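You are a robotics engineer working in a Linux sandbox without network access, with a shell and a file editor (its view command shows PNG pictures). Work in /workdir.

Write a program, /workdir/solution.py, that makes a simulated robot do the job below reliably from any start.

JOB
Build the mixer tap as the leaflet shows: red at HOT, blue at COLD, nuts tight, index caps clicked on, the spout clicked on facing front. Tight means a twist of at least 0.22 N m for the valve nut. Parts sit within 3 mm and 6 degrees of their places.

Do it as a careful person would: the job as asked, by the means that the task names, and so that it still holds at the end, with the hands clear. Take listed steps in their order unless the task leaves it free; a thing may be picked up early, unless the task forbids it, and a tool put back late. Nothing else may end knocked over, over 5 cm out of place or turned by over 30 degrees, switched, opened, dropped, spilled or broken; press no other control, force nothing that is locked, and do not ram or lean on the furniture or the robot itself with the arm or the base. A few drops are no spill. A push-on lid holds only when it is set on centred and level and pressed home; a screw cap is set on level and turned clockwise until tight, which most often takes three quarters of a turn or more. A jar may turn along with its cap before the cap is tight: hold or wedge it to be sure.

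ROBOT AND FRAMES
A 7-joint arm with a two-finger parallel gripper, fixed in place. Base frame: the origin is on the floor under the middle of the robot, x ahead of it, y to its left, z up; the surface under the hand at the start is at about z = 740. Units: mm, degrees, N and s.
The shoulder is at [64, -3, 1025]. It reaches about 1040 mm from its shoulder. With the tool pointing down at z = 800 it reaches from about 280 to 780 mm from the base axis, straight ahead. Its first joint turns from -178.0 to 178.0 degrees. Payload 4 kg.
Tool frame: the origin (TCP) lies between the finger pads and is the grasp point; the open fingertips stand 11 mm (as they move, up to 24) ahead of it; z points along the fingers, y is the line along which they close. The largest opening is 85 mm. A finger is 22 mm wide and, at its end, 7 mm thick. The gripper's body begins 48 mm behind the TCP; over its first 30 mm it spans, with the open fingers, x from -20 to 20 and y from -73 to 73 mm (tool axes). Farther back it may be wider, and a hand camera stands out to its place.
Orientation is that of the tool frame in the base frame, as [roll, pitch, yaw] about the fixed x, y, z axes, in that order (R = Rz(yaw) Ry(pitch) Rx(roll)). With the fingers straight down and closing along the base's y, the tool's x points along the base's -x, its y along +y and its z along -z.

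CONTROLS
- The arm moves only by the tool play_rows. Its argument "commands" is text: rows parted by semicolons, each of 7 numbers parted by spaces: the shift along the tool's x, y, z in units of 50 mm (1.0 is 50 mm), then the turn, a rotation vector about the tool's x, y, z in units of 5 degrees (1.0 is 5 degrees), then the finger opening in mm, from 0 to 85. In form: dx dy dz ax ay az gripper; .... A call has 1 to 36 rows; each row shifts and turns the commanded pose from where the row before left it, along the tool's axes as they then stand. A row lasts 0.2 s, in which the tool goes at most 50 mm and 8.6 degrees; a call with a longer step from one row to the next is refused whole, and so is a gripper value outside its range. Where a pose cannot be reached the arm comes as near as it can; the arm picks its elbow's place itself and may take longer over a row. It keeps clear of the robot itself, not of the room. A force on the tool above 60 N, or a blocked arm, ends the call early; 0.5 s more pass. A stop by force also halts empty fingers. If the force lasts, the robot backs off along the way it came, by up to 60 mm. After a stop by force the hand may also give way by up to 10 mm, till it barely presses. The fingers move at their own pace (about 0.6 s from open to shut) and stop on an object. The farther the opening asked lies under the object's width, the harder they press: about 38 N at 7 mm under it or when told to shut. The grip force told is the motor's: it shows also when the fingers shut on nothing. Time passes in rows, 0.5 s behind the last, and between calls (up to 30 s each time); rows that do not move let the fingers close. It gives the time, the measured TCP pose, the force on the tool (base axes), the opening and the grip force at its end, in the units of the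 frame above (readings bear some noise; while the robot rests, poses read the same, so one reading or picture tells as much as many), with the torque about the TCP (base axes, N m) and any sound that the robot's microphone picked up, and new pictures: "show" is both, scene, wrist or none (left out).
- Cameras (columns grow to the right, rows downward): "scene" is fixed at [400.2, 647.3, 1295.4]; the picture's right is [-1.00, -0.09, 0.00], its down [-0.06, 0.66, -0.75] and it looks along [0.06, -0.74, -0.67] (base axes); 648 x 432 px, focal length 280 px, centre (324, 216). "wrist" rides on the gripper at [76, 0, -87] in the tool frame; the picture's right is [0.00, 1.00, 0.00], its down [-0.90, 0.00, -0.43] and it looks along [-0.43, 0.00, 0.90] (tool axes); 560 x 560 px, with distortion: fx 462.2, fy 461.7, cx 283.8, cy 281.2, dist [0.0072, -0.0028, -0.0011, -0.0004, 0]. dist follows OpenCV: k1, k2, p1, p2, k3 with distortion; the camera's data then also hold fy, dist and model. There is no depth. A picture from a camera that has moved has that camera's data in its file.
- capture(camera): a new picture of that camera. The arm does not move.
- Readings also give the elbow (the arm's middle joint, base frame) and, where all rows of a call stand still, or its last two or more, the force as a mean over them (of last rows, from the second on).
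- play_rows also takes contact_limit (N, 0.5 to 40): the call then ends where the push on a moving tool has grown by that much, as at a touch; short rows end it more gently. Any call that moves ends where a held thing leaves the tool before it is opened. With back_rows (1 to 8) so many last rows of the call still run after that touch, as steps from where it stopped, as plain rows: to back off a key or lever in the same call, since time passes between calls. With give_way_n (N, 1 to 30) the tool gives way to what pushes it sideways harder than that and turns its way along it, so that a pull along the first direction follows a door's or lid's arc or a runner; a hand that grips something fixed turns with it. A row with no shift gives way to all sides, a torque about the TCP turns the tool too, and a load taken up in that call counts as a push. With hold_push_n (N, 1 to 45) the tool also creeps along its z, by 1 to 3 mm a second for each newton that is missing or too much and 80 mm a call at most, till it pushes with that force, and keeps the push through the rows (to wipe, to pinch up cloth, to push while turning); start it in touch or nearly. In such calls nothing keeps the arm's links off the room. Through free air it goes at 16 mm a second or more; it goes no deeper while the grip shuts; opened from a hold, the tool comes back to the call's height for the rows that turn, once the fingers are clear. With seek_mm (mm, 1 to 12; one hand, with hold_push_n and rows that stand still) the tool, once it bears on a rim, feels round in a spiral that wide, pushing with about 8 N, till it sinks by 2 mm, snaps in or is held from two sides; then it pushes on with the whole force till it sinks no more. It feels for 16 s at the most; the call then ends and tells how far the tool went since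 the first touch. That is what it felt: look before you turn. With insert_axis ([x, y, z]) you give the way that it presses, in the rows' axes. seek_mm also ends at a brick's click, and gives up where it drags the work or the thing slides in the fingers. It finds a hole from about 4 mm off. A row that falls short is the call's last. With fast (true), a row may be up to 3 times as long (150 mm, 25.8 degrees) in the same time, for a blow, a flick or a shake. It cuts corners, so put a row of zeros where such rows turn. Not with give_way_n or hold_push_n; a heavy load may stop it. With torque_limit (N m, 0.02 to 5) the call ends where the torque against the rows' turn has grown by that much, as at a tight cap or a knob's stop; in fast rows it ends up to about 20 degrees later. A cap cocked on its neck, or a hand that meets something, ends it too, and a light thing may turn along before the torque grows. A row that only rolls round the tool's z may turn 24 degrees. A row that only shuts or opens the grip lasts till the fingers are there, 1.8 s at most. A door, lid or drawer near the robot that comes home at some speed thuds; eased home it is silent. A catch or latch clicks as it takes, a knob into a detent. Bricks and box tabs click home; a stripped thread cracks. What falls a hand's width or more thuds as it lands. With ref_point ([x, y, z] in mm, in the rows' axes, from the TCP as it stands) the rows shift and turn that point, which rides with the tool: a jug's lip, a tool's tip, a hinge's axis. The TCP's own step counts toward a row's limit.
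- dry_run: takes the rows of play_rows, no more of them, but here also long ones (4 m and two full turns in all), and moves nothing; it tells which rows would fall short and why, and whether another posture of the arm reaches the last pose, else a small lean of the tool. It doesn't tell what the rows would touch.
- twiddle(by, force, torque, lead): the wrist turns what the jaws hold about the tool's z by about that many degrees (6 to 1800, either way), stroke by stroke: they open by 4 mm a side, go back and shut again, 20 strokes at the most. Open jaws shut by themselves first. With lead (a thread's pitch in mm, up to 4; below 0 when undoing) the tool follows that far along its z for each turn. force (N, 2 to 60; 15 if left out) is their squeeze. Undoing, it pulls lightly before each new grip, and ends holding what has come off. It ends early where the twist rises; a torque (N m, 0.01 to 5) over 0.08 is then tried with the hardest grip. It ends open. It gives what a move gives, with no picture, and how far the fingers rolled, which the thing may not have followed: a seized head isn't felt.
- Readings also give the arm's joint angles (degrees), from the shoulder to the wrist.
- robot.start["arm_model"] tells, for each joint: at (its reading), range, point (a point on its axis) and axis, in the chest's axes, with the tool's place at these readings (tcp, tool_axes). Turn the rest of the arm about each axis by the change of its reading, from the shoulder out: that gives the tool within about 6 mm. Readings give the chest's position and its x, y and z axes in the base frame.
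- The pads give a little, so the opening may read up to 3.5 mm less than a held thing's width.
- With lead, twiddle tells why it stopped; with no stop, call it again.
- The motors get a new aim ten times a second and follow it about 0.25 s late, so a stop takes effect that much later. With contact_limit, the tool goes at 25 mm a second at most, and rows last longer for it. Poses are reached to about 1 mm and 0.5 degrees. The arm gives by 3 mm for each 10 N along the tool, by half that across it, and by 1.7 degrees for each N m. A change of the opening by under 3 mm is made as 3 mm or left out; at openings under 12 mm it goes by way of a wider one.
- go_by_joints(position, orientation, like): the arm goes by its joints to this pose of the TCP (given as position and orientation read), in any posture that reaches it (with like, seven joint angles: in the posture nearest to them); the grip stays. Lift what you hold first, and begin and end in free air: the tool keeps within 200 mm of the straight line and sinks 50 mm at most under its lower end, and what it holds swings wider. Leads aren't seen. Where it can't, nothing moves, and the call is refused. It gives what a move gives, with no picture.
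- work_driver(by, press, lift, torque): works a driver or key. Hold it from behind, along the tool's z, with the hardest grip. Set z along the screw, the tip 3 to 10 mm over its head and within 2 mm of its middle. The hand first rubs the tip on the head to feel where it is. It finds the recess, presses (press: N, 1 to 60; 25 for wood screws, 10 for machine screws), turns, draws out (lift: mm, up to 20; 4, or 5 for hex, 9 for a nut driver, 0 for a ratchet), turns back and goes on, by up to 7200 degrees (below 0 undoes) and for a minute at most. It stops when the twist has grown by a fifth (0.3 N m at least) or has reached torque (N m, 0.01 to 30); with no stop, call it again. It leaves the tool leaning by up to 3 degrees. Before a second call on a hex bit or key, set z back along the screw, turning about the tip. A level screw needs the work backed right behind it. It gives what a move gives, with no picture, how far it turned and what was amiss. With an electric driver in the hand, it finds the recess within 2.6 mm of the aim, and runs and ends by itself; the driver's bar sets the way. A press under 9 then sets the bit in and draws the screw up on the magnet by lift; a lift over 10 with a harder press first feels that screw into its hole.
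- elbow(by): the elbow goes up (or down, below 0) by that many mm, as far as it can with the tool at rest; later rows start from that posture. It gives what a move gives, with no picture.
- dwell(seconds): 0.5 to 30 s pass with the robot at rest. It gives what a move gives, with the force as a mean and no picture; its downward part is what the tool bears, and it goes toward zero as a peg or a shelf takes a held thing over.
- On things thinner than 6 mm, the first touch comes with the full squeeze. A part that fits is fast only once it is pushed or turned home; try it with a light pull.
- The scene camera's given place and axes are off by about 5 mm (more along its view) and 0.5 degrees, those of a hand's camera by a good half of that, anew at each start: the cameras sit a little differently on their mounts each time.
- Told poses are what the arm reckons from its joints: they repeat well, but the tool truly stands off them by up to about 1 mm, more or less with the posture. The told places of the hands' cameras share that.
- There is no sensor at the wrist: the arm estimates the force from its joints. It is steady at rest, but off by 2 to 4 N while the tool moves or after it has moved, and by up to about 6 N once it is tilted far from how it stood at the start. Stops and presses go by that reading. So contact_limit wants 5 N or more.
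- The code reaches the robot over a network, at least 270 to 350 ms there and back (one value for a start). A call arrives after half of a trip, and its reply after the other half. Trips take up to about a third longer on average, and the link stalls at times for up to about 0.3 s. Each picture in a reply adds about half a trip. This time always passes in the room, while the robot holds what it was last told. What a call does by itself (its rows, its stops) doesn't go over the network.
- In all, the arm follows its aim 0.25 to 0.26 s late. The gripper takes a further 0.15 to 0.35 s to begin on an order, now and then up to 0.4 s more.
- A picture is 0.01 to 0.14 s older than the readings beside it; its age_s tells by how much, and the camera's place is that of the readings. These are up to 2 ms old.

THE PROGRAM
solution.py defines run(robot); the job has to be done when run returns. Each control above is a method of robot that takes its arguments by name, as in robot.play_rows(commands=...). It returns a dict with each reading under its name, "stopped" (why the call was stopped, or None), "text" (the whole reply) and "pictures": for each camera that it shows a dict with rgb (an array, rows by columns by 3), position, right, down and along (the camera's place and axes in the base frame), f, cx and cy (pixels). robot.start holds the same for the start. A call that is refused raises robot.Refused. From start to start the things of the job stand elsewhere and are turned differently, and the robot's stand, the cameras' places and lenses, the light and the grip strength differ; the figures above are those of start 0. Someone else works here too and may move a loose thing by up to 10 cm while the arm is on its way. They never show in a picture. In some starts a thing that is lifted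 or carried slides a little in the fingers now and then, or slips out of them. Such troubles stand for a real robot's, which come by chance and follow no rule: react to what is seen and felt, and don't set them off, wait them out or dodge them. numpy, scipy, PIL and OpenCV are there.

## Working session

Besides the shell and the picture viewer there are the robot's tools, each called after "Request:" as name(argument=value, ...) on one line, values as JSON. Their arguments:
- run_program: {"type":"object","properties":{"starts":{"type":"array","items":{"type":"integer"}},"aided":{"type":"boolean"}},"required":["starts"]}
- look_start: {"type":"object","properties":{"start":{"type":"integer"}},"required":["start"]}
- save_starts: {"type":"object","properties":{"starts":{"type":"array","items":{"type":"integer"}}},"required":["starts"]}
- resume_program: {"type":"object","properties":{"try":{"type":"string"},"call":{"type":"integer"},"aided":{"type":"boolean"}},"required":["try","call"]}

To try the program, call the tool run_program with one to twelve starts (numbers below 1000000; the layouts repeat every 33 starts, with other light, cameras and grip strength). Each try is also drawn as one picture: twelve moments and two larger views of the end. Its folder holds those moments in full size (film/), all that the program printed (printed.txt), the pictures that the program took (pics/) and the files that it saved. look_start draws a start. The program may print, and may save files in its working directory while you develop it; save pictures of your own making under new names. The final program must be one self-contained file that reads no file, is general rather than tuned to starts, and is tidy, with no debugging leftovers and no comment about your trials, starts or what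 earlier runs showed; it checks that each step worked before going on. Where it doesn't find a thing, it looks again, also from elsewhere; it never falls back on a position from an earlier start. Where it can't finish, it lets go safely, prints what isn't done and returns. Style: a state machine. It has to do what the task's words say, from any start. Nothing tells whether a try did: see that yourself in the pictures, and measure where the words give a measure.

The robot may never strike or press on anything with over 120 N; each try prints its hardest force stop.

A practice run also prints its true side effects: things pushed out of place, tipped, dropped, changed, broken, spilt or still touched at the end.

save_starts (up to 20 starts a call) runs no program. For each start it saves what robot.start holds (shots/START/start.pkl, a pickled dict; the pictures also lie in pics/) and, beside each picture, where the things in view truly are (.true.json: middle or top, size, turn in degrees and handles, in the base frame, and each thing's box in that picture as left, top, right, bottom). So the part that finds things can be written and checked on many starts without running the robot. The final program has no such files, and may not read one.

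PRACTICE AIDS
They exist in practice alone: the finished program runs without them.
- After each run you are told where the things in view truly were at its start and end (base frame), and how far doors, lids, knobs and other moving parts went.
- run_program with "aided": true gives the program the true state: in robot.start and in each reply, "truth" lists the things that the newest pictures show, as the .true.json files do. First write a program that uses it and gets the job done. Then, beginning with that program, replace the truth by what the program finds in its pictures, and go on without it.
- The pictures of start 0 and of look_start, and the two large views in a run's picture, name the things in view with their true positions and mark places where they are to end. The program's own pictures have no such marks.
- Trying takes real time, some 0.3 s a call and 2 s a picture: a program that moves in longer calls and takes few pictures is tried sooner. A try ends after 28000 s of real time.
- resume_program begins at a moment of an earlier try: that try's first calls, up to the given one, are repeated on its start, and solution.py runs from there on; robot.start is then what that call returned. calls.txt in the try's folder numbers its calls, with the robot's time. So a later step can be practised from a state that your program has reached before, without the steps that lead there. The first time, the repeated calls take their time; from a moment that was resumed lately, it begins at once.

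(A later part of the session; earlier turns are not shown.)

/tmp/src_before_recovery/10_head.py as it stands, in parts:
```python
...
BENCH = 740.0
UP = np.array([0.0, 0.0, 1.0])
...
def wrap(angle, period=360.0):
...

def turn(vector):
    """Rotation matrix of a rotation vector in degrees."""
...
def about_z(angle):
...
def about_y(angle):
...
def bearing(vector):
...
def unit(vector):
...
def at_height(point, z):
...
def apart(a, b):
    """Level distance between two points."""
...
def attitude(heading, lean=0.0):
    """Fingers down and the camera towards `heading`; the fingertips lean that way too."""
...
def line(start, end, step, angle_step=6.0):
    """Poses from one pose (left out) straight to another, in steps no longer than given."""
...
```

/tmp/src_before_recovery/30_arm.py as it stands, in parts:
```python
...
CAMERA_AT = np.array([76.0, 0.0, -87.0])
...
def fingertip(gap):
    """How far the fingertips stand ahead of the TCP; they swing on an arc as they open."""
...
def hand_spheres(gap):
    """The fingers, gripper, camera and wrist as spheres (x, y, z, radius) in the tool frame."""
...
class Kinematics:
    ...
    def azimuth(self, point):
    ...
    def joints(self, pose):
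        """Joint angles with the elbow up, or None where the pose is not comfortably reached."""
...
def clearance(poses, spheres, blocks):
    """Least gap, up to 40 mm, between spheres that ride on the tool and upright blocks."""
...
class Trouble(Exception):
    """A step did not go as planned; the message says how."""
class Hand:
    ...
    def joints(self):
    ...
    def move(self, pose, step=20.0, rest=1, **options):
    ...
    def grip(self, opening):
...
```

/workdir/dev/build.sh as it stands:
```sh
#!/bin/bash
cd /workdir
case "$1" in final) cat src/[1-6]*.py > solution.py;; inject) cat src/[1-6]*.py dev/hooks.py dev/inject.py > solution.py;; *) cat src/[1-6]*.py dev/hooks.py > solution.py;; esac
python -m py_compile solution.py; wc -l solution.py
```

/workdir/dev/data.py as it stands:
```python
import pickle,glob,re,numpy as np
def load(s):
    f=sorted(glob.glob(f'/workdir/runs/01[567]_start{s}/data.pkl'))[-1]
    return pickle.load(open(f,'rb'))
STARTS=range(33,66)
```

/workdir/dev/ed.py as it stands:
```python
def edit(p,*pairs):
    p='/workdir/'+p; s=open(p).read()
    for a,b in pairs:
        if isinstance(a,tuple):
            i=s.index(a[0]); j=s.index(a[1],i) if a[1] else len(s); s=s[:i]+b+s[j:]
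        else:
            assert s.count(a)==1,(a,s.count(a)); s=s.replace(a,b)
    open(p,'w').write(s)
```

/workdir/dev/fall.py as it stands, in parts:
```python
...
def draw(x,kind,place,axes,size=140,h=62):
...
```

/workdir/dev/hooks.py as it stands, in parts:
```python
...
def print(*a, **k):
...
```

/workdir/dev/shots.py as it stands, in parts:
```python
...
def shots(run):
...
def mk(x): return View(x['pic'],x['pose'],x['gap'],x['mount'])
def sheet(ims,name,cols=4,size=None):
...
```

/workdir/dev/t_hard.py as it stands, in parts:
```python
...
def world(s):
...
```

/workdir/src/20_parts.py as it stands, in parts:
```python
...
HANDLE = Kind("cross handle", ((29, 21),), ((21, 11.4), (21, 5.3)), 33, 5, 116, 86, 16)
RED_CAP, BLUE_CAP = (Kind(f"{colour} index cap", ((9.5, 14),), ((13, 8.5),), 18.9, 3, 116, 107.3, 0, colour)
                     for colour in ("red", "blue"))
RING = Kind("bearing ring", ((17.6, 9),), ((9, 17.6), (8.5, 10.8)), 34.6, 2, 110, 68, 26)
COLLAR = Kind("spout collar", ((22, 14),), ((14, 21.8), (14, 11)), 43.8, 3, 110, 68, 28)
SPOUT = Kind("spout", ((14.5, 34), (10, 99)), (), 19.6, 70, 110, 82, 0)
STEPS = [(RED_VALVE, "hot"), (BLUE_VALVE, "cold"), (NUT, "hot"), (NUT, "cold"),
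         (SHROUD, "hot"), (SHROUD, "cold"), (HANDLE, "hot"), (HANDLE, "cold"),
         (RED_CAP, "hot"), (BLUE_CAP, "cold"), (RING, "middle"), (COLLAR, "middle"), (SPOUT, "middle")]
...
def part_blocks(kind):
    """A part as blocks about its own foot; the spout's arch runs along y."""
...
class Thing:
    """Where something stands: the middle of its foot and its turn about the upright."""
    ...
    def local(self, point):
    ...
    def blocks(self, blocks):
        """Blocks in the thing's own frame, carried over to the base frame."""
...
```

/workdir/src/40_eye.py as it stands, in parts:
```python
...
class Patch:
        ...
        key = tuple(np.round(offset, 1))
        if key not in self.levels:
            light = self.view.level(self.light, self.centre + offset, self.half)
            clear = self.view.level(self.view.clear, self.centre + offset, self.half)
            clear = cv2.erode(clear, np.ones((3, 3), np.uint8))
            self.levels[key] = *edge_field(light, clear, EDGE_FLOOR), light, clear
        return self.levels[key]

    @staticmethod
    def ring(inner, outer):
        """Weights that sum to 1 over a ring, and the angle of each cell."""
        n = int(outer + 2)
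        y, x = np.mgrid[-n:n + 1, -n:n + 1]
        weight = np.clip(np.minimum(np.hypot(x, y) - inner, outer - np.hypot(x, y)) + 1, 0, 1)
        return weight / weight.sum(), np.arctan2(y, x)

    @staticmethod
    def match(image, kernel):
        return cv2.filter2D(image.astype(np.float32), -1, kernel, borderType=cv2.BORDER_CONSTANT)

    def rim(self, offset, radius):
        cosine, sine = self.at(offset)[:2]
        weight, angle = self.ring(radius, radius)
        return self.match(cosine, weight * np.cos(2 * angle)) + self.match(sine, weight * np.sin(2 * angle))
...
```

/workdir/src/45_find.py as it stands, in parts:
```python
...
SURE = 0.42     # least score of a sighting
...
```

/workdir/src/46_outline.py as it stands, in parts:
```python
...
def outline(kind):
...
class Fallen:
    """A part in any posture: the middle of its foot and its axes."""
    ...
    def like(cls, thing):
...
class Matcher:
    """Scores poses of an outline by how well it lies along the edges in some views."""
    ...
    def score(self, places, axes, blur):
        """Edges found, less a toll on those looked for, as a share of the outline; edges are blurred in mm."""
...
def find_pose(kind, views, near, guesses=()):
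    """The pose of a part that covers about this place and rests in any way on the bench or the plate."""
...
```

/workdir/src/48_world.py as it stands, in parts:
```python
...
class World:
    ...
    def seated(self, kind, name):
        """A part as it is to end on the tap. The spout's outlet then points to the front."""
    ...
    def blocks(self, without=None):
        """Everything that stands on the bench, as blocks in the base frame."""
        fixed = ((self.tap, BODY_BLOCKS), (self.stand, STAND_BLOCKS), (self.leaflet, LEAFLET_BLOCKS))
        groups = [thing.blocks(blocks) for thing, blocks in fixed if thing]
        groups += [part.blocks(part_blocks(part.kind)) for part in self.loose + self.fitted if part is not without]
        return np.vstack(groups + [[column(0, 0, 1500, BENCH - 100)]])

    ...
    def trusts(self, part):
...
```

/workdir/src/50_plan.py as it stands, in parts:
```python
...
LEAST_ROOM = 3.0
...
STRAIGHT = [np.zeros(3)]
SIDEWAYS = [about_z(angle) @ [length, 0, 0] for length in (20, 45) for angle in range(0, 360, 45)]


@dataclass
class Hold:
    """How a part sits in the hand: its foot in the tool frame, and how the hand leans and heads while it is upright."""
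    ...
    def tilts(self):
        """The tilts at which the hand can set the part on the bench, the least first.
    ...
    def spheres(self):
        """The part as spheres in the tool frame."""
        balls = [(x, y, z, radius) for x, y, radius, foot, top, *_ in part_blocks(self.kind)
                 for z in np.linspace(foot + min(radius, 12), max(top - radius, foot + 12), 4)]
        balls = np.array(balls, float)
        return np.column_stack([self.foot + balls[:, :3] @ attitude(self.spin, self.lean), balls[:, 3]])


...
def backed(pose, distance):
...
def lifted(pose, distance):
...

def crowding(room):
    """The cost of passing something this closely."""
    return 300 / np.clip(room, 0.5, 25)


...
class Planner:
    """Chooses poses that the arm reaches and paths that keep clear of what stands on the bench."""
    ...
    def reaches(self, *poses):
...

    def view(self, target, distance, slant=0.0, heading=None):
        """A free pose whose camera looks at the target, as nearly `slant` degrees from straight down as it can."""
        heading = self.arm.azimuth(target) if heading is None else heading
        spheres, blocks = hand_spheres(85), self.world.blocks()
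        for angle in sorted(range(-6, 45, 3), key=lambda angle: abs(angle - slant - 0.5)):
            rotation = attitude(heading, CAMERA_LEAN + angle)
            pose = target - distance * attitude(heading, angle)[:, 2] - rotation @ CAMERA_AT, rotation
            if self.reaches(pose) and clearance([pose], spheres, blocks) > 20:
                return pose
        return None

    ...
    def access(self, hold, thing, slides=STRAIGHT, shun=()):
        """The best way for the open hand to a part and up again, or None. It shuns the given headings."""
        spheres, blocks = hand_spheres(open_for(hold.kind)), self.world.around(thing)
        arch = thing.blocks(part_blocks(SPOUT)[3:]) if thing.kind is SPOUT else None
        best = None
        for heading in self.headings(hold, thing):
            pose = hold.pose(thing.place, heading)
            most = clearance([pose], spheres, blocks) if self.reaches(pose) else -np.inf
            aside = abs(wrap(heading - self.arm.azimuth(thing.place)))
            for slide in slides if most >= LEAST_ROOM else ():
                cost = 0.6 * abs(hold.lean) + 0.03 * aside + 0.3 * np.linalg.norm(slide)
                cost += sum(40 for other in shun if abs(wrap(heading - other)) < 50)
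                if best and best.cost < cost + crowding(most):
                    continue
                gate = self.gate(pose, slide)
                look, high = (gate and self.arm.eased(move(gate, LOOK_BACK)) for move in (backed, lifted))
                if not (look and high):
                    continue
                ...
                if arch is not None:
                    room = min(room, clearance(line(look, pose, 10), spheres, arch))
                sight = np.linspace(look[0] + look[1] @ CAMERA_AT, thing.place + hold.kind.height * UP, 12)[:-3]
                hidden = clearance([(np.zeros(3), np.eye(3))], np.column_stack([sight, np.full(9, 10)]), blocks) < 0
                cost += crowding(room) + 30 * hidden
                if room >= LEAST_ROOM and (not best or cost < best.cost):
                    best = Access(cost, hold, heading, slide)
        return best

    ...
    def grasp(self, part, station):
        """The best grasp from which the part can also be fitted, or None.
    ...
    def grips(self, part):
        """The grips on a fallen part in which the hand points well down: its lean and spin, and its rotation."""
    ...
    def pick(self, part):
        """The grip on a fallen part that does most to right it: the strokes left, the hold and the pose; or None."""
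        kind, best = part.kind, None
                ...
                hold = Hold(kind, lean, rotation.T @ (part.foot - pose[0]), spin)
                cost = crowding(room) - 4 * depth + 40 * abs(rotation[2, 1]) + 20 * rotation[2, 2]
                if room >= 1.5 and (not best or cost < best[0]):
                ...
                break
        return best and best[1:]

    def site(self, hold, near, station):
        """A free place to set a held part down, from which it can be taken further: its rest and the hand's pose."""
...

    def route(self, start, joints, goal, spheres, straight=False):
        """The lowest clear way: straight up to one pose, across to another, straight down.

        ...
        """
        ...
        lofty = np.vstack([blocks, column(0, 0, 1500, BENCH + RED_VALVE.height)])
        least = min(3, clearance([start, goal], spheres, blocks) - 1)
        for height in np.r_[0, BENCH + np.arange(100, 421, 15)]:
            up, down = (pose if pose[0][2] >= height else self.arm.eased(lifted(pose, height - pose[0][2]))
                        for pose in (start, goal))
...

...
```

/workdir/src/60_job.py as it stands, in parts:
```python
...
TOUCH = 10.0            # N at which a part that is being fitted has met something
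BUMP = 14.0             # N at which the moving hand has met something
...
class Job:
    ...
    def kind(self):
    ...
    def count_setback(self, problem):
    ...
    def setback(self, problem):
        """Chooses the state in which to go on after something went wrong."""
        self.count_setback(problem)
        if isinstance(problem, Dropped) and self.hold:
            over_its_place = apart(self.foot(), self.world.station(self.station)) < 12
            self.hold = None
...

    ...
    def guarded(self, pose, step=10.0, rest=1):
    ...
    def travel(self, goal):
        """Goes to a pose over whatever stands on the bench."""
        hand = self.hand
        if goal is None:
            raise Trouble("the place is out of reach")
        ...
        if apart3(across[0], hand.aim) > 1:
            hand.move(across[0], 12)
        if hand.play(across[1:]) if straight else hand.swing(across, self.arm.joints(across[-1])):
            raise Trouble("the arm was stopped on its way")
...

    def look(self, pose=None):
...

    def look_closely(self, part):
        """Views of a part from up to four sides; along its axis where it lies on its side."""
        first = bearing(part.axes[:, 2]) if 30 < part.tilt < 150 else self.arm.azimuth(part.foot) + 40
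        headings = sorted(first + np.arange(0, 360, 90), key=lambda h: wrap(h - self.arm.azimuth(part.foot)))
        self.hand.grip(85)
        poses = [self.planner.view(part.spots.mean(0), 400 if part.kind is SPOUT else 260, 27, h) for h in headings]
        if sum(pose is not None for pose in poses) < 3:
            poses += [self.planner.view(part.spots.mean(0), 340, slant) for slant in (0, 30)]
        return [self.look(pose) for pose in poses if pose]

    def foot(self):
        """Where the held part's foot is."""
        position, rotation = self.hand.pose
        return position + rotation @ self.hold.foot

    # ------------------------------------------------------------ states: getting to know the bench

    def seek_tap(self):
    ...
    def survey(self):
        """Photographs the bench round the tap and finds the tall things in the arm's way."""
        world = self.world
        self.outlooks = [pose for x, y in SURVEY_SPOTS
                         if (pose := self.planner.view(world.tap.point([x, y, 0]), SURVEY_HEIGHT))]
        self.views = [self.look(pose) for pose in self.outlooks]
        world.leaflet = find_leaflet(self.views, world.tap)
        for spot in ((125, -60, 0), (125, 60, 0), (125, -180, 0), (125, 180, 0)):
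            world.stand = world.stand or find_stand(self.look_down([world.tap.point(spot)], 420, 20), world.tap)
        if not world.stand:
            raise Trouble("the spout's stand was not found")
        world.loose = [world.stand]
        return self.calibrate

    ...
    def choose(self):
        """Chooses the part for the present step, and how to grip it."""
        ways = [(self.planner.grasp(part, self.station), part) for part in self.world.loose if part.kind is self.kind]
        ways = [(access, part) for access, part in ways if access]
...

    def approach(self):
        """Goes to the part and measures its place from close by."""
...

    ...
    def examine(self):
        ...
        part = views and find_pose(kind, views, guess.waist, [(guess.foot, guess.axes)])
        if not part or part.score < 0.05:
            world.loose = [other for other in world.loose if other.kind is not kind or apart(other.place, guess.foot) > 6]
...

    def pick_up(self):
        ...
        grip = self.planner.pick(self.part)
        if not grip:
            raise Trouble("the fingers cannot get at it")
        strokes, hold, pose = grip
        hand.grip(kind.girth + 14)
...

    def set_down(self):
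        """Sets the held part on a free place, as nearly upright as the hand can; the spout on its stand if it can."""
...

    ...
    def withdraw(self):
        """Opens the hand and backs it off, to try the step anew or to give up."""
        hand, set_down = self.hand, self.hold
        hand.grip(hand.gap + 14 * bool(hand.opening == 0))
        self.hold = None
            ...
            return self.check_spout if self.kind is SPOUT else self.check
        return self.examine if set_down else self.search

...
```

View /workdir/view/s.png

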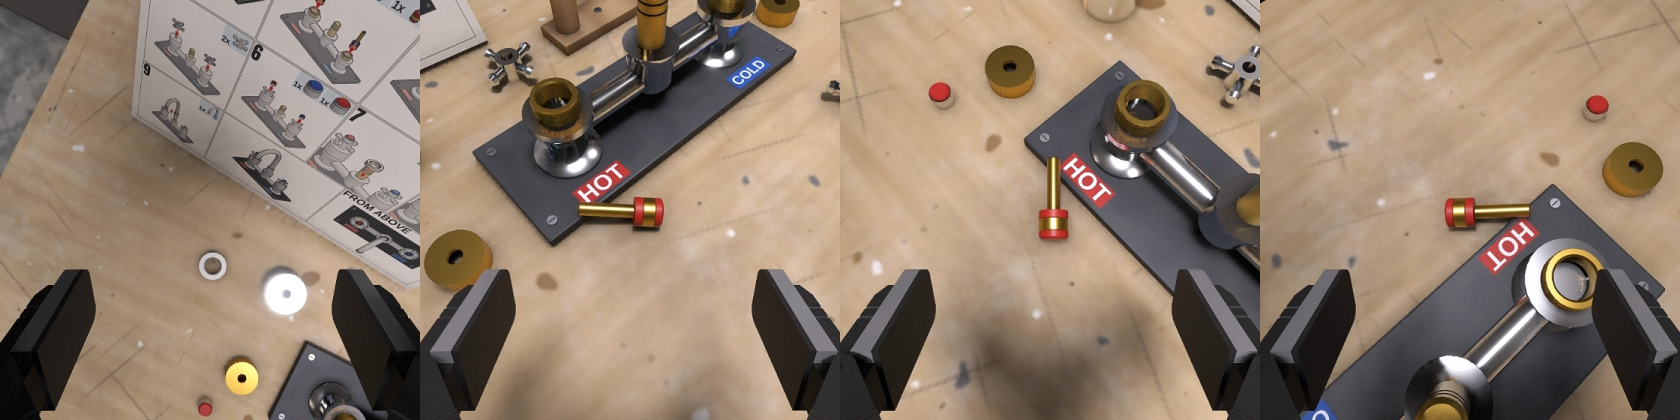

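```bash
cd /workdir && grep -n -A16 "^EXAMINE cross" runs/024_start89/log.txt | grep -E "capture|EXAM|susp" | head -14; grep -n -B40 "nowhere" runs/024_start91/log.txt | grep -vE "#[0-9]+ (play|go_b)" | cut -c1-200; cat dev/fall.py | head -40
```

```text
775:EXAMINE cross handle cold
776-   suspects [([779.4, -64.3, 750.0], 0, 0.09), ([779.1, -64.2, 750.5], 0, 0.0)]
780-   #593 capture 119
783-   #596 capture 120
786-   #599 capture 121
787:EXAMINE cross handle cold
788-   suspects [([779.1, -64.2, 750.5], 0, 0.0)]
793-   #604 capture 122
796-   #607 capture 123
799-   #610 capture 124
800:EXAMINE cross handle cold
801-   suspects []
810-   #615 capture 125
812-   #617 capture 126
472-      TRUE cross handle [613.0, 372.0, 794.0] yaw 74.0 tilt 0 [784.0, 805.0]
473-   #359 capture 56
474-   INHAND carry cross handle [-0.1, -0.1, -1.4] tilt 0 gap 32.8
478-FIT cross handle hot
480-      TRUE cross handle [650.0, 110.0, 880.0] yaw 90.0 tilt 0 [870.0, 891.0]
481-   #364 capture 57
482-   INHAND fit cross handle [-0.0, -0.8, -1.8] tilt 0 gap 32.8
484-RELEASE cross handle hot
488-CHECK cross handle hot
493-ADVANCE cross handle hot
494-CHOOSE cross handle cold
495-EXAMINE cross handle cold
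496-   suspects [([675.6, 261.4, 750.5], 0, 0.0)]
499-      TRUE cross handle [650.0, 110.0, 836.0] yaw 90.0 tilt 0 [826.0, 847.0]
500-   #375 capture 58
505-   #380 capture 59
507-   #382 capture 60
509-   #384 capture 61
510-EXAMINE cross handle cold
511-   suspects []
512:SETBACK cross handle cold it is nowhere to be seen
513:COUNT_SETBACK cross handle cold it is nowhere to be seen
exec(open('/workdir/dev/shots.py').read().split("if __name__")[0])
KINDS={k.name:k for k in SMALL_KINDS+[SPOUT]}
def cases(runs=('023_start76','023_start78','023_start83','023_start84','023_start85','023_start86','023_start87')):
    out=[]
    for r in runs:
        last=None
        for x in shots(r):
            if isinstance(x['state'],tuple):
                if last!=x['state']: out.append(dict(run=r,kind=KINDS[x['state'][1]],t=x['state'][2],shots=[]))
                last=x['state']; out[-1]['shots'].append(x)
    return out
def draw(x,kind,place,axes,size=140,h=62):
    v=mk(x); T=np.array(outline(kind),float); eye=(v.position-place)@axes; rays=T[:,:3]-eye
    P=T[:,:3]+T[:,13:14]*unit(np.cross(T[:,3:6],rays)); vis=np.maximum(T[:,6:9]@unit(eye),T[:,9:12]@unit(eye))>T[:,12]
    px=v.project(P@axes.T+place); c=px.mean(0)
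    if kind is SPOUT: h=170
    k=size/(2*h); im=cv2.warpAffine(x['pic']['rgb'],np.array([[k,0,size/2-k*c[0]],[0,k,size/2-k*c[1]]]),(size,size),flags=cv2.INTER_CUBIC)
    for q in ((px-c)*k+size/2)[vis&(T[:,14]==0)]: cv2.circle(im,tuple(np.round(q*16).astype(int).tolist()),10,(0,255,0),-1,cv2.LINE_AA,4)
    return im
if __name__=='__main__':
    C=cases(); rng=np.random.default_rng(1); res=[]
    for i,c in enumerate(C):
        kind,t=c['kind'],c['t']
        if len(sys.argv)>1 and not any(a in kind.name for a in sys.argv[1:]): continue
        views=[mk(x) for x in c['shots']]; t0=time.time(); centre=np.array(t['centre'],float)
        near=centre+rng.normal(0,3,3)
        if kind is SPOUT: continue
        S,P,A=find_fallen(kind,views,near,[740,740,752]); b=S.argmax()
        tilts=np.degrees(np.arccos(np.clip(A[:,2,2],-1,1))); other=np.degrees(np.arccos(np.clip(A[:,:,2]@A[b,:,2],-1,1)))>40
        err=P[b]+A[b][:,2]*kind.height/2-centre
        ok=abs(tilts[b]-t['tilt'])<12 and np.linalg.norm(err)<3.5 or kind is RING and abs(180-tilts[b]-t['tilt'])<12
        res.append((i,P[b],A[b],ok))
        if not ok or S[b]-S[other].max()<0.05 and kind is not RING or S[b]<0.12: print('%2d %-9s n%d true %3d got %3d err %s S %.2f next %.2f(%3d) %.1fs %s'%(i,kind.name[-9:],len(views),t['tilt'],tilts[b],np.round(err).astype(int),S[b],S[other].max(),tilts[other][S[other].argmax()],time.time()-t0,'' if ok else 'BAD'))
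    pickle.dump(res,open('/workdir/dev/fall.pkl','wb'))
```

```bash
cd /workdir && cat > dev/t9.py <<'E'
exec(open('/workdir/dev/fall.py').read().split("if __name__")[0])
S=shots('024_start89'); X=S[119:122]; V=[mk(x) for x in X]
f=find_pose(HANDLE,V,np.array([779.2,-64.3,750.]))
print(f.foot,f.tilt,f.score,bearing(f.axes[:,0]))
m=Matcher(outline(HANDLE),V)
for v in V: print(Matcher(outline(HANDLE),[v]).score(f.foot[None],f.axes[None],0.3))
sheet([x['pic']['rgb'] for x in X]+[draw(x,HANDLE,f.foot,f.axes,560) for x in X],'s',3,420)
E
python dev/t9.py; grep -n "tap \[" runs/024_start91/log.txt | tail -1 | cut -c1-900
```

```text
146:   tap [649.1, 20.7, 739.6] -0.06 [0.5, 1.5, 2.3, 0.0, -0.0, -0.1] [('valve nut', [687.9, 223.5], 1.19), ('valve nut', [713.3, -205.2], 1.18), ('bearing ring', [751.8, 84.9], 1.17), ('valve shroud', [794.4, -285.1], 1.05), ('cross handle', [588.3, -324.0], 1.0), ('cross handle', [612.2, 372.1], 0.96), ('blue index cap', [522.8, -109.1], 0.92), ('red index cap', [494.2, 198.1], 0.91), ('spout collar', [909.4, -93.1], 0.88), ('blue valve', [493.3, -196.0], 0.85), ('valve shroud', [506.8, 327.5], 0.82), ('spout', [775.8, -104.1], np.float32(0.17)), ('red valve', [518.4, 121.6], 1.0)]Traceback (most recent call last):
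  File "/workdir/dev/t9.py", line 1, in <module>
    exec(open('/workdir/dev/fall.py').read().split("if __name__")[0])
    ~~~~^^^^^^^^^^^^^^^^^^^^^^^^^^^^^^^^^^^^^^^^^^^^^^^^^^^^^^^^^^^^^
  File "<string>", line 1
    exec(open('/workdir/dev/shots.py').read().split("
                                                    ^
SyntaxError: unterminated string literal (detected at line 1)
```

```bash
cd /workdir && python - <<'E'
s=open('dev/fall.py').read()
body=s[s.index('\n')+1:s.index("if __name__=='__main__'")]
sh=open('dev/shots.py').read(); sh=sh[:sh.index("if __name__")]
open('dev/lib.py','w').write(sh+body)
E
sed -i "1s#.*#exec(open('/workdir/dev/lib.py').read())#" dev/t9.py; python dev/t9.py
```

```text
[779.39248226 -63.7192767  739.62894256] 1.2074182697257333e-06 0.022460153 53.57208186427467
[0.09112496]
[0.06225029]
[-0.08599479]
```

View /workdir/view/s.png

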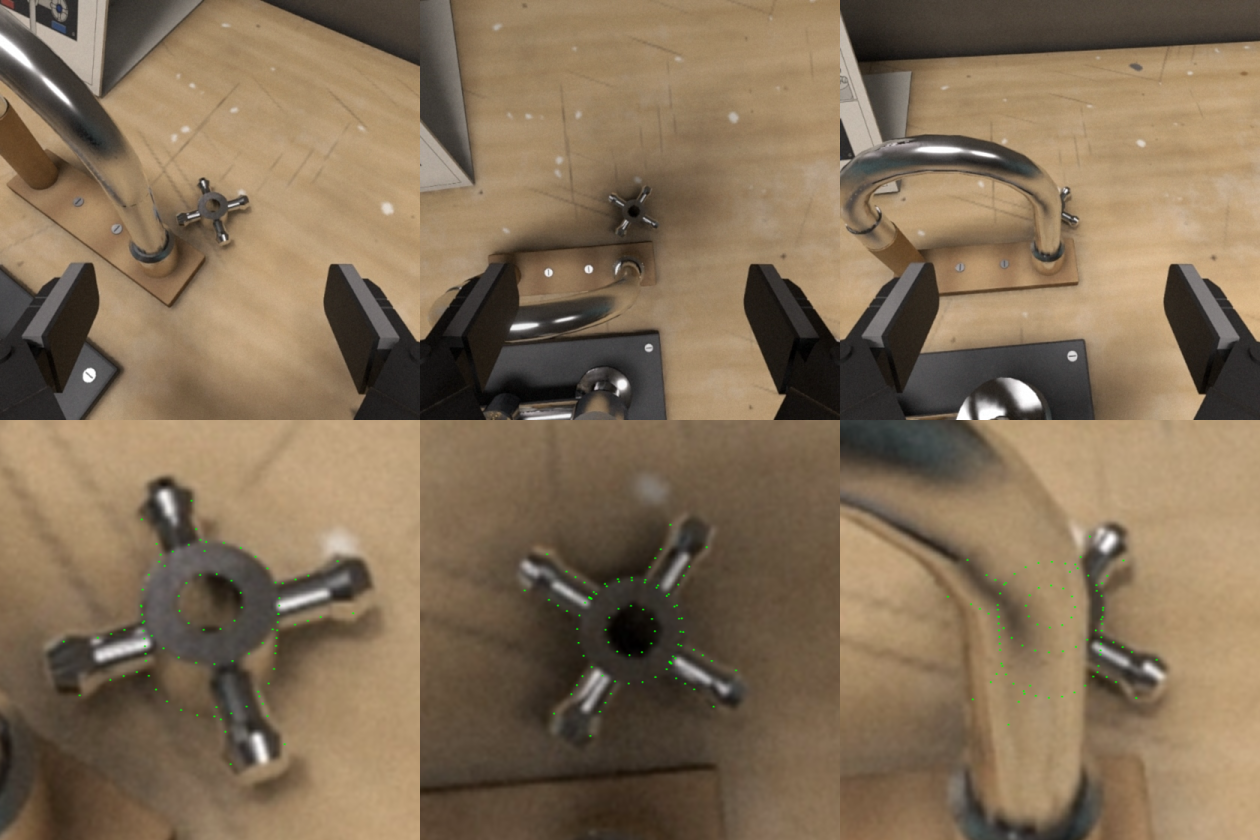

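```bash
cd /workdir && cat dev/t_hard.py; grep -n -A14 "^PICK_UP spout" runs/024_start90/log.txt | cut -c1-220 | head -20
```

```text
import sys,time,glob; sys.path.insert(0,'dev')
exec(''.join(open(f).read() for f in sorted(glob.glob('src/[1-5]*.py'))))
from data import *
def world(s):
    d=load(s); st=pickle.load(open(f'shots/{s-33}/start.pkl','rb')); arm=Kinematics(st)
    w=World(); w.tap=Thing(d['B'],d['yaw']); w.stand=Thing(w.tap.point([125,-125,12]),d["yaw"],SPOUT)
    L=[t for t in d['T'] if t['name']=='leaflet'][0]; w.leaflet=Thing(Thing(at_height(L['centre'],BENCH),L['yaw']+90).point([-96,0,0]),L['yaw']+90)
    K={k.name:k for k in SMALL_KINDS}
    w.loose=strongest([Thing(at_height(t['centre'],BENCH),t['yaw'],K[t['name']],1) for t in d['T'] if t['name'] in K])+[w.stand]
    return d,arm,w
if __name__=='__main__':
  for s in (44,57,41):
    d,arm,w=world(s)
    print(s,'tap',w.tap.place.round(),w.tap.yaw,'stand',w.stand.place.round(),'leaflet',w.leaflet.place.round(),round(w.leaflet.yaw))
    for p in w.loose: print('   ',p.kind.name,p.place.round(),round(p.yaw))
877:PICK_UP spout middle
878-   fallen [642.1, 205.5, 755.4] axis [0.95, -0.3, -0.05] S 0.16
879-   #646 play t1512  aim [541.8, 124.6, 960.2] at [541.9, 124.4, 960.2] [179.9, -46.3, 14.5] F [-0.1, 3.3, 1.6] T [-0.23, 0.33, -0.22] g 34.1 q3 -1 
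880-   #647 go_b t1516  aim [634.5, 213.2, 847.9] at [634.6, 212.8, 848.3] [176.8, -5.8, -16.7] F [-0.5, 1.2, 0.8] T [-0.13, 0.16, 0.09] g 34.1 q3 2 
881-   #648 play t1519 {'contact_limit': 14.0} aim [634.5, 213.2, 847.9] at [637.2, 209.8, 810.0] [176.8, -5.8, -16.7] F [-0.8, -0.4, 1.4] T [0.1, 0.17, 0.15] g 34.1 q3 2 
882-   #649 play t1521 {'contact_limit': 10.0} aim [637.6, 210.1, 810.7] at [641.0, 206.9, 773.4] [176.8, -5.8, -16.7] F [-0.7, 0.5, 1.2] T [-0.14, 0.15, 0.15] g 34.1 q3 2 
883-   #650 play t1523  aim [640.6, 207.0, 773.4] at [641.0, 207.1, 773.7] [176.8, -5.8, -16.6] F [-0.2, 0.8, 1.3] T [-0.11, 0.2, 0.16] g 20.0 q3 2 
884-   #651 play t1526  aim [640.6, 207.0, 773.4] at [641.2, 206.6, 818.2] [176.8, -5.8, -16.6] F [0.4, 1.1, -0.1] T [0.01, 0.2, 0.13] g 19.6 q3 2 
885-SET_DOWN spout middle
886-   hold lean 99 [-69.5, 0.0, 7.5] [90]
887-SETBACK spout middle there is no clear way for the hand
888-COUNT_SETBACK spout middle there is no clear way for the hand
889-SET_DOWN spout middle
890-   hold lean 99 [-69.5, 0.0, 7.5] [90]
891-SETBACK spout middle there is no clear way for the hand
```

```bash
cd /workdir && cat > dev/t10.py <<'E'
import sys; sys.path.insert(0,'/workdir/dev')
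exec(open('/workdir/dev/t_hard.py').read().split('if __name__')[0])
d,arm,w=world(57); P=Planner(arm,w); w.loose=[]; w.fitted=[w.seated(k,st) for k,st in STEPS[:12]]
pose=np.array([641.2,206.6,818.2]),Rotation.from_euler('xyz',[176.8,-5.8,-16.6],degrees=True).as_matrix()
for spin in (0,180):
    h=Hold(SPOUT,99,np.array([-69.5,0,7.5]),spin)
    sp=h.spheres(); c=sp[:,:3]@pose[1].T+pose[0]; print(spin,c[[0,-1]].round())
    rest,goal=P.site(h,pose[0],'middle'); print('rest',rest.foot.round(),rest.tilt,goal[0].round(),Rotation.from_matrix(goal[1]).as_euler('xyz',degrees=True).round())
    S=np.vstack([hand_spheres(20),sp])
    print('clear',clearance([pose],S,w.blocks()),clearance([lifted(goal,45)],S,w.blocks()))
    try: print(len(P.route(pose,arm.joints(pose),lifted(goal,45),S,True)[0]))
    except Trouble as e: print(e)
d,arm,w=world(58); P=Planner(arm,w); print(w.leaflet.place,w.leaflet.yaw, arm.upper,arm.fore,arm.hand)
f=Fallen(COLLAR,np.array([1035.5,5.6,754]),about_y(180))
print(sum(P.reaches((f.waist-18*r[:,2],r)) for _,_,r in P.grips(f)), w.leaflet.local(f.foot))
E
python dev/t10.py
```

```text
0 [[587. 222. 803.]
 [694. 316. 792.]]
rest [564. 168. 764.] 90.0 [628. 189. 783.] [180.  -9.  18.]
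clear -2.847363022456446 40.0
16
180 [[587. 222. 803.]
 [623.  85. 806.]]
rest [618. 166. 764.] 90.0 [591. 228. 783.] [180.  -9. 113.]
clear -5.96159290607191 40.0
there is no clear way for the hand
[839.76379039 270.68233644 740.        ] 11.0 420.7079984977706 314.4381338196753 309.50008077543373
17 [ 141.55988983 -297.56025682   14.        ]
```

```bash
cd /workdir && python - <<'E'
exec(open('/workdir/dev/ed.py').read())
edit('src/50_plan.py',
('''    def view(self, target,''','''    @staticmethod
    def sees(pose, point, blocks):
        """Whether no block hides a point from the hand's camera."""
        camera = pose[0] + pose[1] @ CAMERA_AT
        sight = np.linspace(camera, point + 30 * unit(camera - point), 16)
        return clearance([IN_PLACE], balls(sight, 9), blocks) > 0

    def view(self, target,'''),
(('''                sight = np.linspace(look[0]''','''                if room >= LEAST_ROOM and (not'''),
'''                cost += crowding(room) + 30 * (not self.sees(look, thing.place + hold.kind.height * UP, blocks))
'''),
('''SIDEWAYS = [about_z(angle) @ [length, 0, 0] for length in (20, 45) for angle in range(0, 360, 45)]
''','''SIDEWAYS = [about_z(angle) @ [length, 0, 0] for length in (20, 45) for angle in range(0, 360, 45)]
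DRAGS = [about_z(angle) @ [length, 0, 0] for length in (30, 55, 80) for angle in range(0, 360, 15)]
IN_PLACE = np.zeros(3), np.eye(3)
'''),
('''def crowding(room):''','''def balls(points, radius):
    return np.column_stack([points, np.full(len(points), radius)])


def crowding(room):'''),
(('''        balls = [(x, y, z, radius) for''','''@dataclass
class Access'''),'''        chain = np.array([(x, y, z, radius) for x, y, radius, foot, top, *_ in part_blocks(self.kind)
                          for z in np.linspace(foot + min(radius, 12), max(top - radius, foot + 12), 4)], float)
        return np.column_stack([self.foot + chain[:, :3] @ attitude(self.spin, self.lean), chain[:, 3]])


'''),
(('''                cost = crowding(room) - 4 * depth''','''                break
        return best and best[1:]'''),'''                cost = crowding(room) - 6 * depth + 60 * abs(rotation[2, 1]) + 20 * rotation[2, 2]
                cost += sum(0.25 * abs(wrap(lean - tilt) - 10) for tilt in hold.tilts()[:1])
                if room >= 1.5 and (not best or cost < best[0]):
                    strokes = self.strokes(hold)
                    if strokes < 9 and (not best or cost + 1000 * strokes < best[0]):
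                        best = cost + 1000 * strokes, strokes, hold, pose
'''),
('''    def site(self, hold, near, station):''','''    def drag(self, part):
        """How the shut fingertips can draw a part into the open: their pose on its top and the shift; or None."""
        blocks, shut = self.world.blocks(), hand_spheres(0)
        spots = balls(part.spots, 0)
        top = at_height(part.waist, max(spot[2] for spot in spots if apart(spot, part.waist) < 26))
        least = min(clearance([IN_PLACE], spots, blocks), 3) - 1

        def openness(shift):
            funnel = np.array([(*(top + shift + height * UP), 25 + 0.3 * height) for height in range(0, 250, 25)])
            beyond = abs(apart(top + shift, self.arm.shoulder) - 550) - 170
            return clearance([IN_PLACE], funnel, blocks) - max(beyond, 0) - 0.1 * np.linalg.norm(shift)

        attitudes = [attitude(self.arm.azimuth(top) + aside, lean) for lean in (0, 15, -15, 30, -30, 45, 55)
                     for aside in sorted(range(-150, 151, 20), key=abs)]
        poses = [(top - r @ [-np.clip(30 * r[2, 0], -9, 9), 0, fingertip(0)], r) for r in attitudes]
        poses = [pose for pose in poses if self.reaches(pose, backed(pose, 50))
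                 and clearance(line(backed(pose, 50), lifted(pose, -6), 10), shut, blocks) > 2]
        for shift in sorted(DRAGS, key=openness, reverse=True):
            if clearance(line(IN_PLACE, (shift, np.eye(3)), 5), spots, blocks) >= least:
                for pose in poses:
                    end = pose[0] + shift, pose[1]
                    path = line(pose, end, 8) + line(end, backed(end, 50), 10)
                    if self.reaches(end, path[-1]) and clearance(path, shut, blocks) > 2:
                        return pose, shift
        return None

    def site(self, hold, near, station):'''),
('''        least = min(3, clearance([start, goal], spheres, blocks) - 1)
        for height in np.r_[0, BENCH + np.arange(100, 421, 15)]:
''','''        least = min(3, clearance([start, goal], spheres, blocks) - 1)
        for least, height in itertools.product((least, least - 15), np.r_[0, BENCH + np.arange(100, 421, 15)]):
'''))
edit('src/60_job.py',
('''            hand.move(across[0], 12)
''','''            self.guarded(across[0])
'''),
(('''    def look_closely(self, part):''','''    def foot(self):'''),'''    def look_closely(self, part):
        """Unhindered views of a part from up to four sides; along its axis where it lies on its side."""
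        planner, middle, blocks = self.planner, part.spots.mean(0), self.world.blocks(without=part)
        facing = self.arm.azimuth(middle)
        first = bearing(part.axes[:, 2]) if 30 < part.tilt < 150 else facing + 40
        distance = 400 if part.kind is SPOUT else 260
        poses = []
        for heading in sorted(first + np.arange(0, 360, 90), key=lambda heading: wrap(heading - facing)):
            tries = [planner.view(middle, distance + back, slant, heading + aside)
                     for back, slant in ((0, 27), (60, 12)) for aside in (0, 30, -30)]
            poses += [pose for pose in tries if pose and planner.sees(pose, middle, blocks)][:1]
        if len(poses) < 2:
            poses += [planner.view(middle, distance + 80, slant) for slant in (0, 30)]
        self.hand.grip(85)
        return [self.look(pose) for pose in poses if pose]

'''),
(('''        ways = [(self.planner.grasp(part''','''    def approach(self):'''),'''        world = self.world
        ways = [(access, part) for part in world.loose
                if part.kind is self.kind and (access := self.planner.grasp(part, self.station))]
        known = [(access, part) for access, part in ways if world.trusts(part)]
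        if known:
            self.access, self.part = min(known, key=lambda way: way[0].cost - 30 * min(way[1].score, SURE))
            return self.approach
        self.suspects = [Fallen.like(part) for part in world.loose if part.kind is self.kind]
        return self.examine if ways else self.search

'''),
('''        if not grip:
            raise Trouble("the fingers cannot get at it")
''','''        if not grip:
            return self.drag
'''),
('''    def set_down(self):''','''    def drag(self):
        """Draws a part out of a tight spot, with the shut fingertips resting lightly on it."""
        hand, way = self.hand, self.planner.drag(self.part)
        if not way:
            raise Trouble("the fingers cannot get at it")
        pose, shift = way
        hand.grip(0)
        self.travel(backed(pose, 50))
        self.guarded(backed(pose, 12))
        if not hand.move(lifted(backed(pose, 0), 4), 2, 0, contact_limit=TOUCH):
            hand.shift(-16 * UP, 2, 0, contact_limit=TOUCH)
        hand.move((hand.pose[0] - 1.5 * UP, pose[1]), 2)
        hand.shift(shift, 4, contact_limit=BUMP)
        hand.move(backed(hand.aim, 50), 10)
        self.part.foot = self.part.foot + shift
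        self.suspects = [self.part]
        return self.examine

    def set_down(self):'''),
('''lifted(backed(pose, 0), 4)''','''lifted(pose, 4)'''),
('''part.score < 0.05:''','''part.score < 0.04:'''))
E
grep -n "without" src/*.py
```

```text
src/45_find.py:109:            within, without = (places[:, None] + points @ about_z(yaw).T for points in (inside, outside))
src/45_find.py:110:            score = sum((view.sample(image, view.project(within)) - view.sample(image, view.project(without)))
src/48_world.py:23:    def blocks(self, without=None):
src/48_world.py:27:        groups += [part.blocks(part_blocks(part.kind)) for part in self.loose + self.fitted if part is not without]
src/48_world.py:36:        blocks = self.blocks(without=part)
src/60_job.py:109:        planner, middle, blocks = self.planner, part.spots.mean(0), self.world.blocks(without=part)
```

```bash
cd /workdir && python - <<'E'
exec(open('/workdir/dev/ed.py').read())
edit('src/48_world.py',
(('''        groups += [part.blocks(part_blocks''','''        return np.vstack(groups'''),
'''        groups += [part.blocks(part_blocks(part.kind)) for part in self.loose + self.fitted
                   if not (without and part.kind is without.kind and apart(part.place, without.place) < 6)]
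'''),
('''"""Everything that stands on the bench, as blocks in the base frame."""''','''"""Everything that stands on the bench but for one part, as blocks in the base frame."""'''))
edit('src/60_job.py',
('''        planner, middle, blocks = self.planner, part.spots.mean(0), self.world.blocks(without=part)
''','''        planner, middle = self.planner, part.spots.mean(0)
        blocks = self.world.blocks(without=Thing(part.foot, 0, part.kind))
'''),
(('''        world = self.world
        ways = [(access, part)''','''    def approach(self):'''),'''        parts = [part for part in self.world.loose if part.kind is self.kind]
        ways = [(access, part) for part in parts
                if self.world.trusts(part) and (access := self.planner.grasp(part, self.station))]
        if ways:
            self.access, self.part = min(ways, key=lambda way: way[0].cost - 30 * min(way[1].score, SURE))
            return self.approach
        self.suspects = [Fallen.like(part) for part in parts]
        return self.examine if parts else self.search

'''),
('''        self.count_setback(problem)
        if isinstance''','''        self.count_setback(problem)
        self.suspects = []
        if isinstance'''),
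('''        self.suspects = [self.part]
        return self.examine
''','''        self.suspects = [self.part]
        return self.withdraw
'''),
('''        hand, set_down = self.hand, self.hold
''','''        hand = self.hand
'''),
('''self.examine if set_down else''','''self.examine if self.suspects else'''))
E
cat > dev/t11.py <<'E'
import sys; sys.path.insert(0,'/workdir/dev')
exec(open('/workdir/dev/t_hard.py').read().split('if __name__')[0])
def show(w,arm,f):
    P=Planner(arm,w); t=time.time()
    for k in range(3):
        g=P.pick(f); print('pick',g and (g[0],g[1].lean),'grasp',f.tilt<5 and bool(P.grasp(Thing(f.foot,bearing(f.axes[:,0]),f.kind),'hot')))
        if g: break
        r=P.drag(f); print('  drag',r and (r[0][0].round(),Rotation.from_matrix(r[0][1]).as_euler('xyz',degrees=True).round(),r[1].round()),'%.1fs'%(time.time()-t))
        if not r: break
        f.foot=f.foot+r[1]
d,arm,w=world(55); w.stand=Thing(np.array([725,12,752.]),180,SPOUT); w.loose=[w.stand]; w.fitted=[w.seated(k,st) for k,st in STEPS[:7]]
show(w,arm,Fallen(HANDLE,np.array([688,47,740.]),about_z(-168)))
show(w,arm,Fallen(RED_CAP,np.array([675,0,740.]),about_z(-168)))
show(w,arm,Fallen(RING,np.array([565,60,752.]),about_z(-168)))
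show(w,arm,Fallen(RED_CAP,np.array([590,65,752.]),about_z(-168)))
d,arm,w=world(58); w.loose=[w.stand]
show(w,arm,Fallen(COLLAR,np.array([1035.5,5.6,754]),about_y(180)))
E
python dev/t11.py; python dev/t10.py | tail -4
```

```text
pick None grasp False
  drag (array([688.,  47., 785.]), array([180.,   0.,  -6.]), array([21., 77.,  0.])) 0.3s
pick (0, 3) grasp True
pick None grasp False
  drag None 1.6s
pick (0, 21) grasp True
pick None grasp False
  drag None 1.4s
pick None grasp False
  drag None 0.2s
clear -5.96159290607191 40.0
54
[839.76379039 270.68233644 740.        ] 11.0 420.7079984977706 314.4381338196753 309.50008077543373
17 [ 141.55988983 -297.56025682   14.        ]
```

```bash
cd /workdir && python - <<'E'
exec(open('/workdir/dev/ed.py').read())
edit('src/50_plan.py',
(('''        attitudes = [attitude(self.arm.azimuth(top) + aside, lean)''','''        poses = [pose for pose in poses if self.reaches(pose, backed(pose, 50))'''),
'''        slants = [turn(about_z(side) @ [slant, 0, 0]) for slant in (0, 10, 20, 30, 40, 50)
                  for side in range(0, 360 if slant else 1, 30)]
        poses = [(top - r @ [*np.clip(-30 * r[2, :2], [-9, -5], [9, 5]), fingertip(0)], r) for slant in slants
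                 for r in (slant @ attitude(self.arm.azimuth(top) + aside) for aside in range(-150, 151, 30))]
'''),
('''                for pose in poses:
                    end =''','''                for pose in poses[:40]:
                    end ='''))
E
python dev/t11.py
```

```text
pick None grasp False
  drag (array([688.,  47., 785.]), array([180.,   0.,  94.]), array([21., 77.,  0.])) 0.6s
pick (0, 3) grasp True
pick None grasp False
  drag (array([675.,   4., 778.]), array([160.,   0.,   0.]), array([21., 77.,  0.])) 1.7s
pick (0, 12) grasp True
pick (0, 21) grasp True
pick None grasp False
  drag None 1.7s
pick None grasp False
  drag None 0.2s
```

```bash
cd /workdir && dev/build.sh inject
```

```text
1910 solution.py
```

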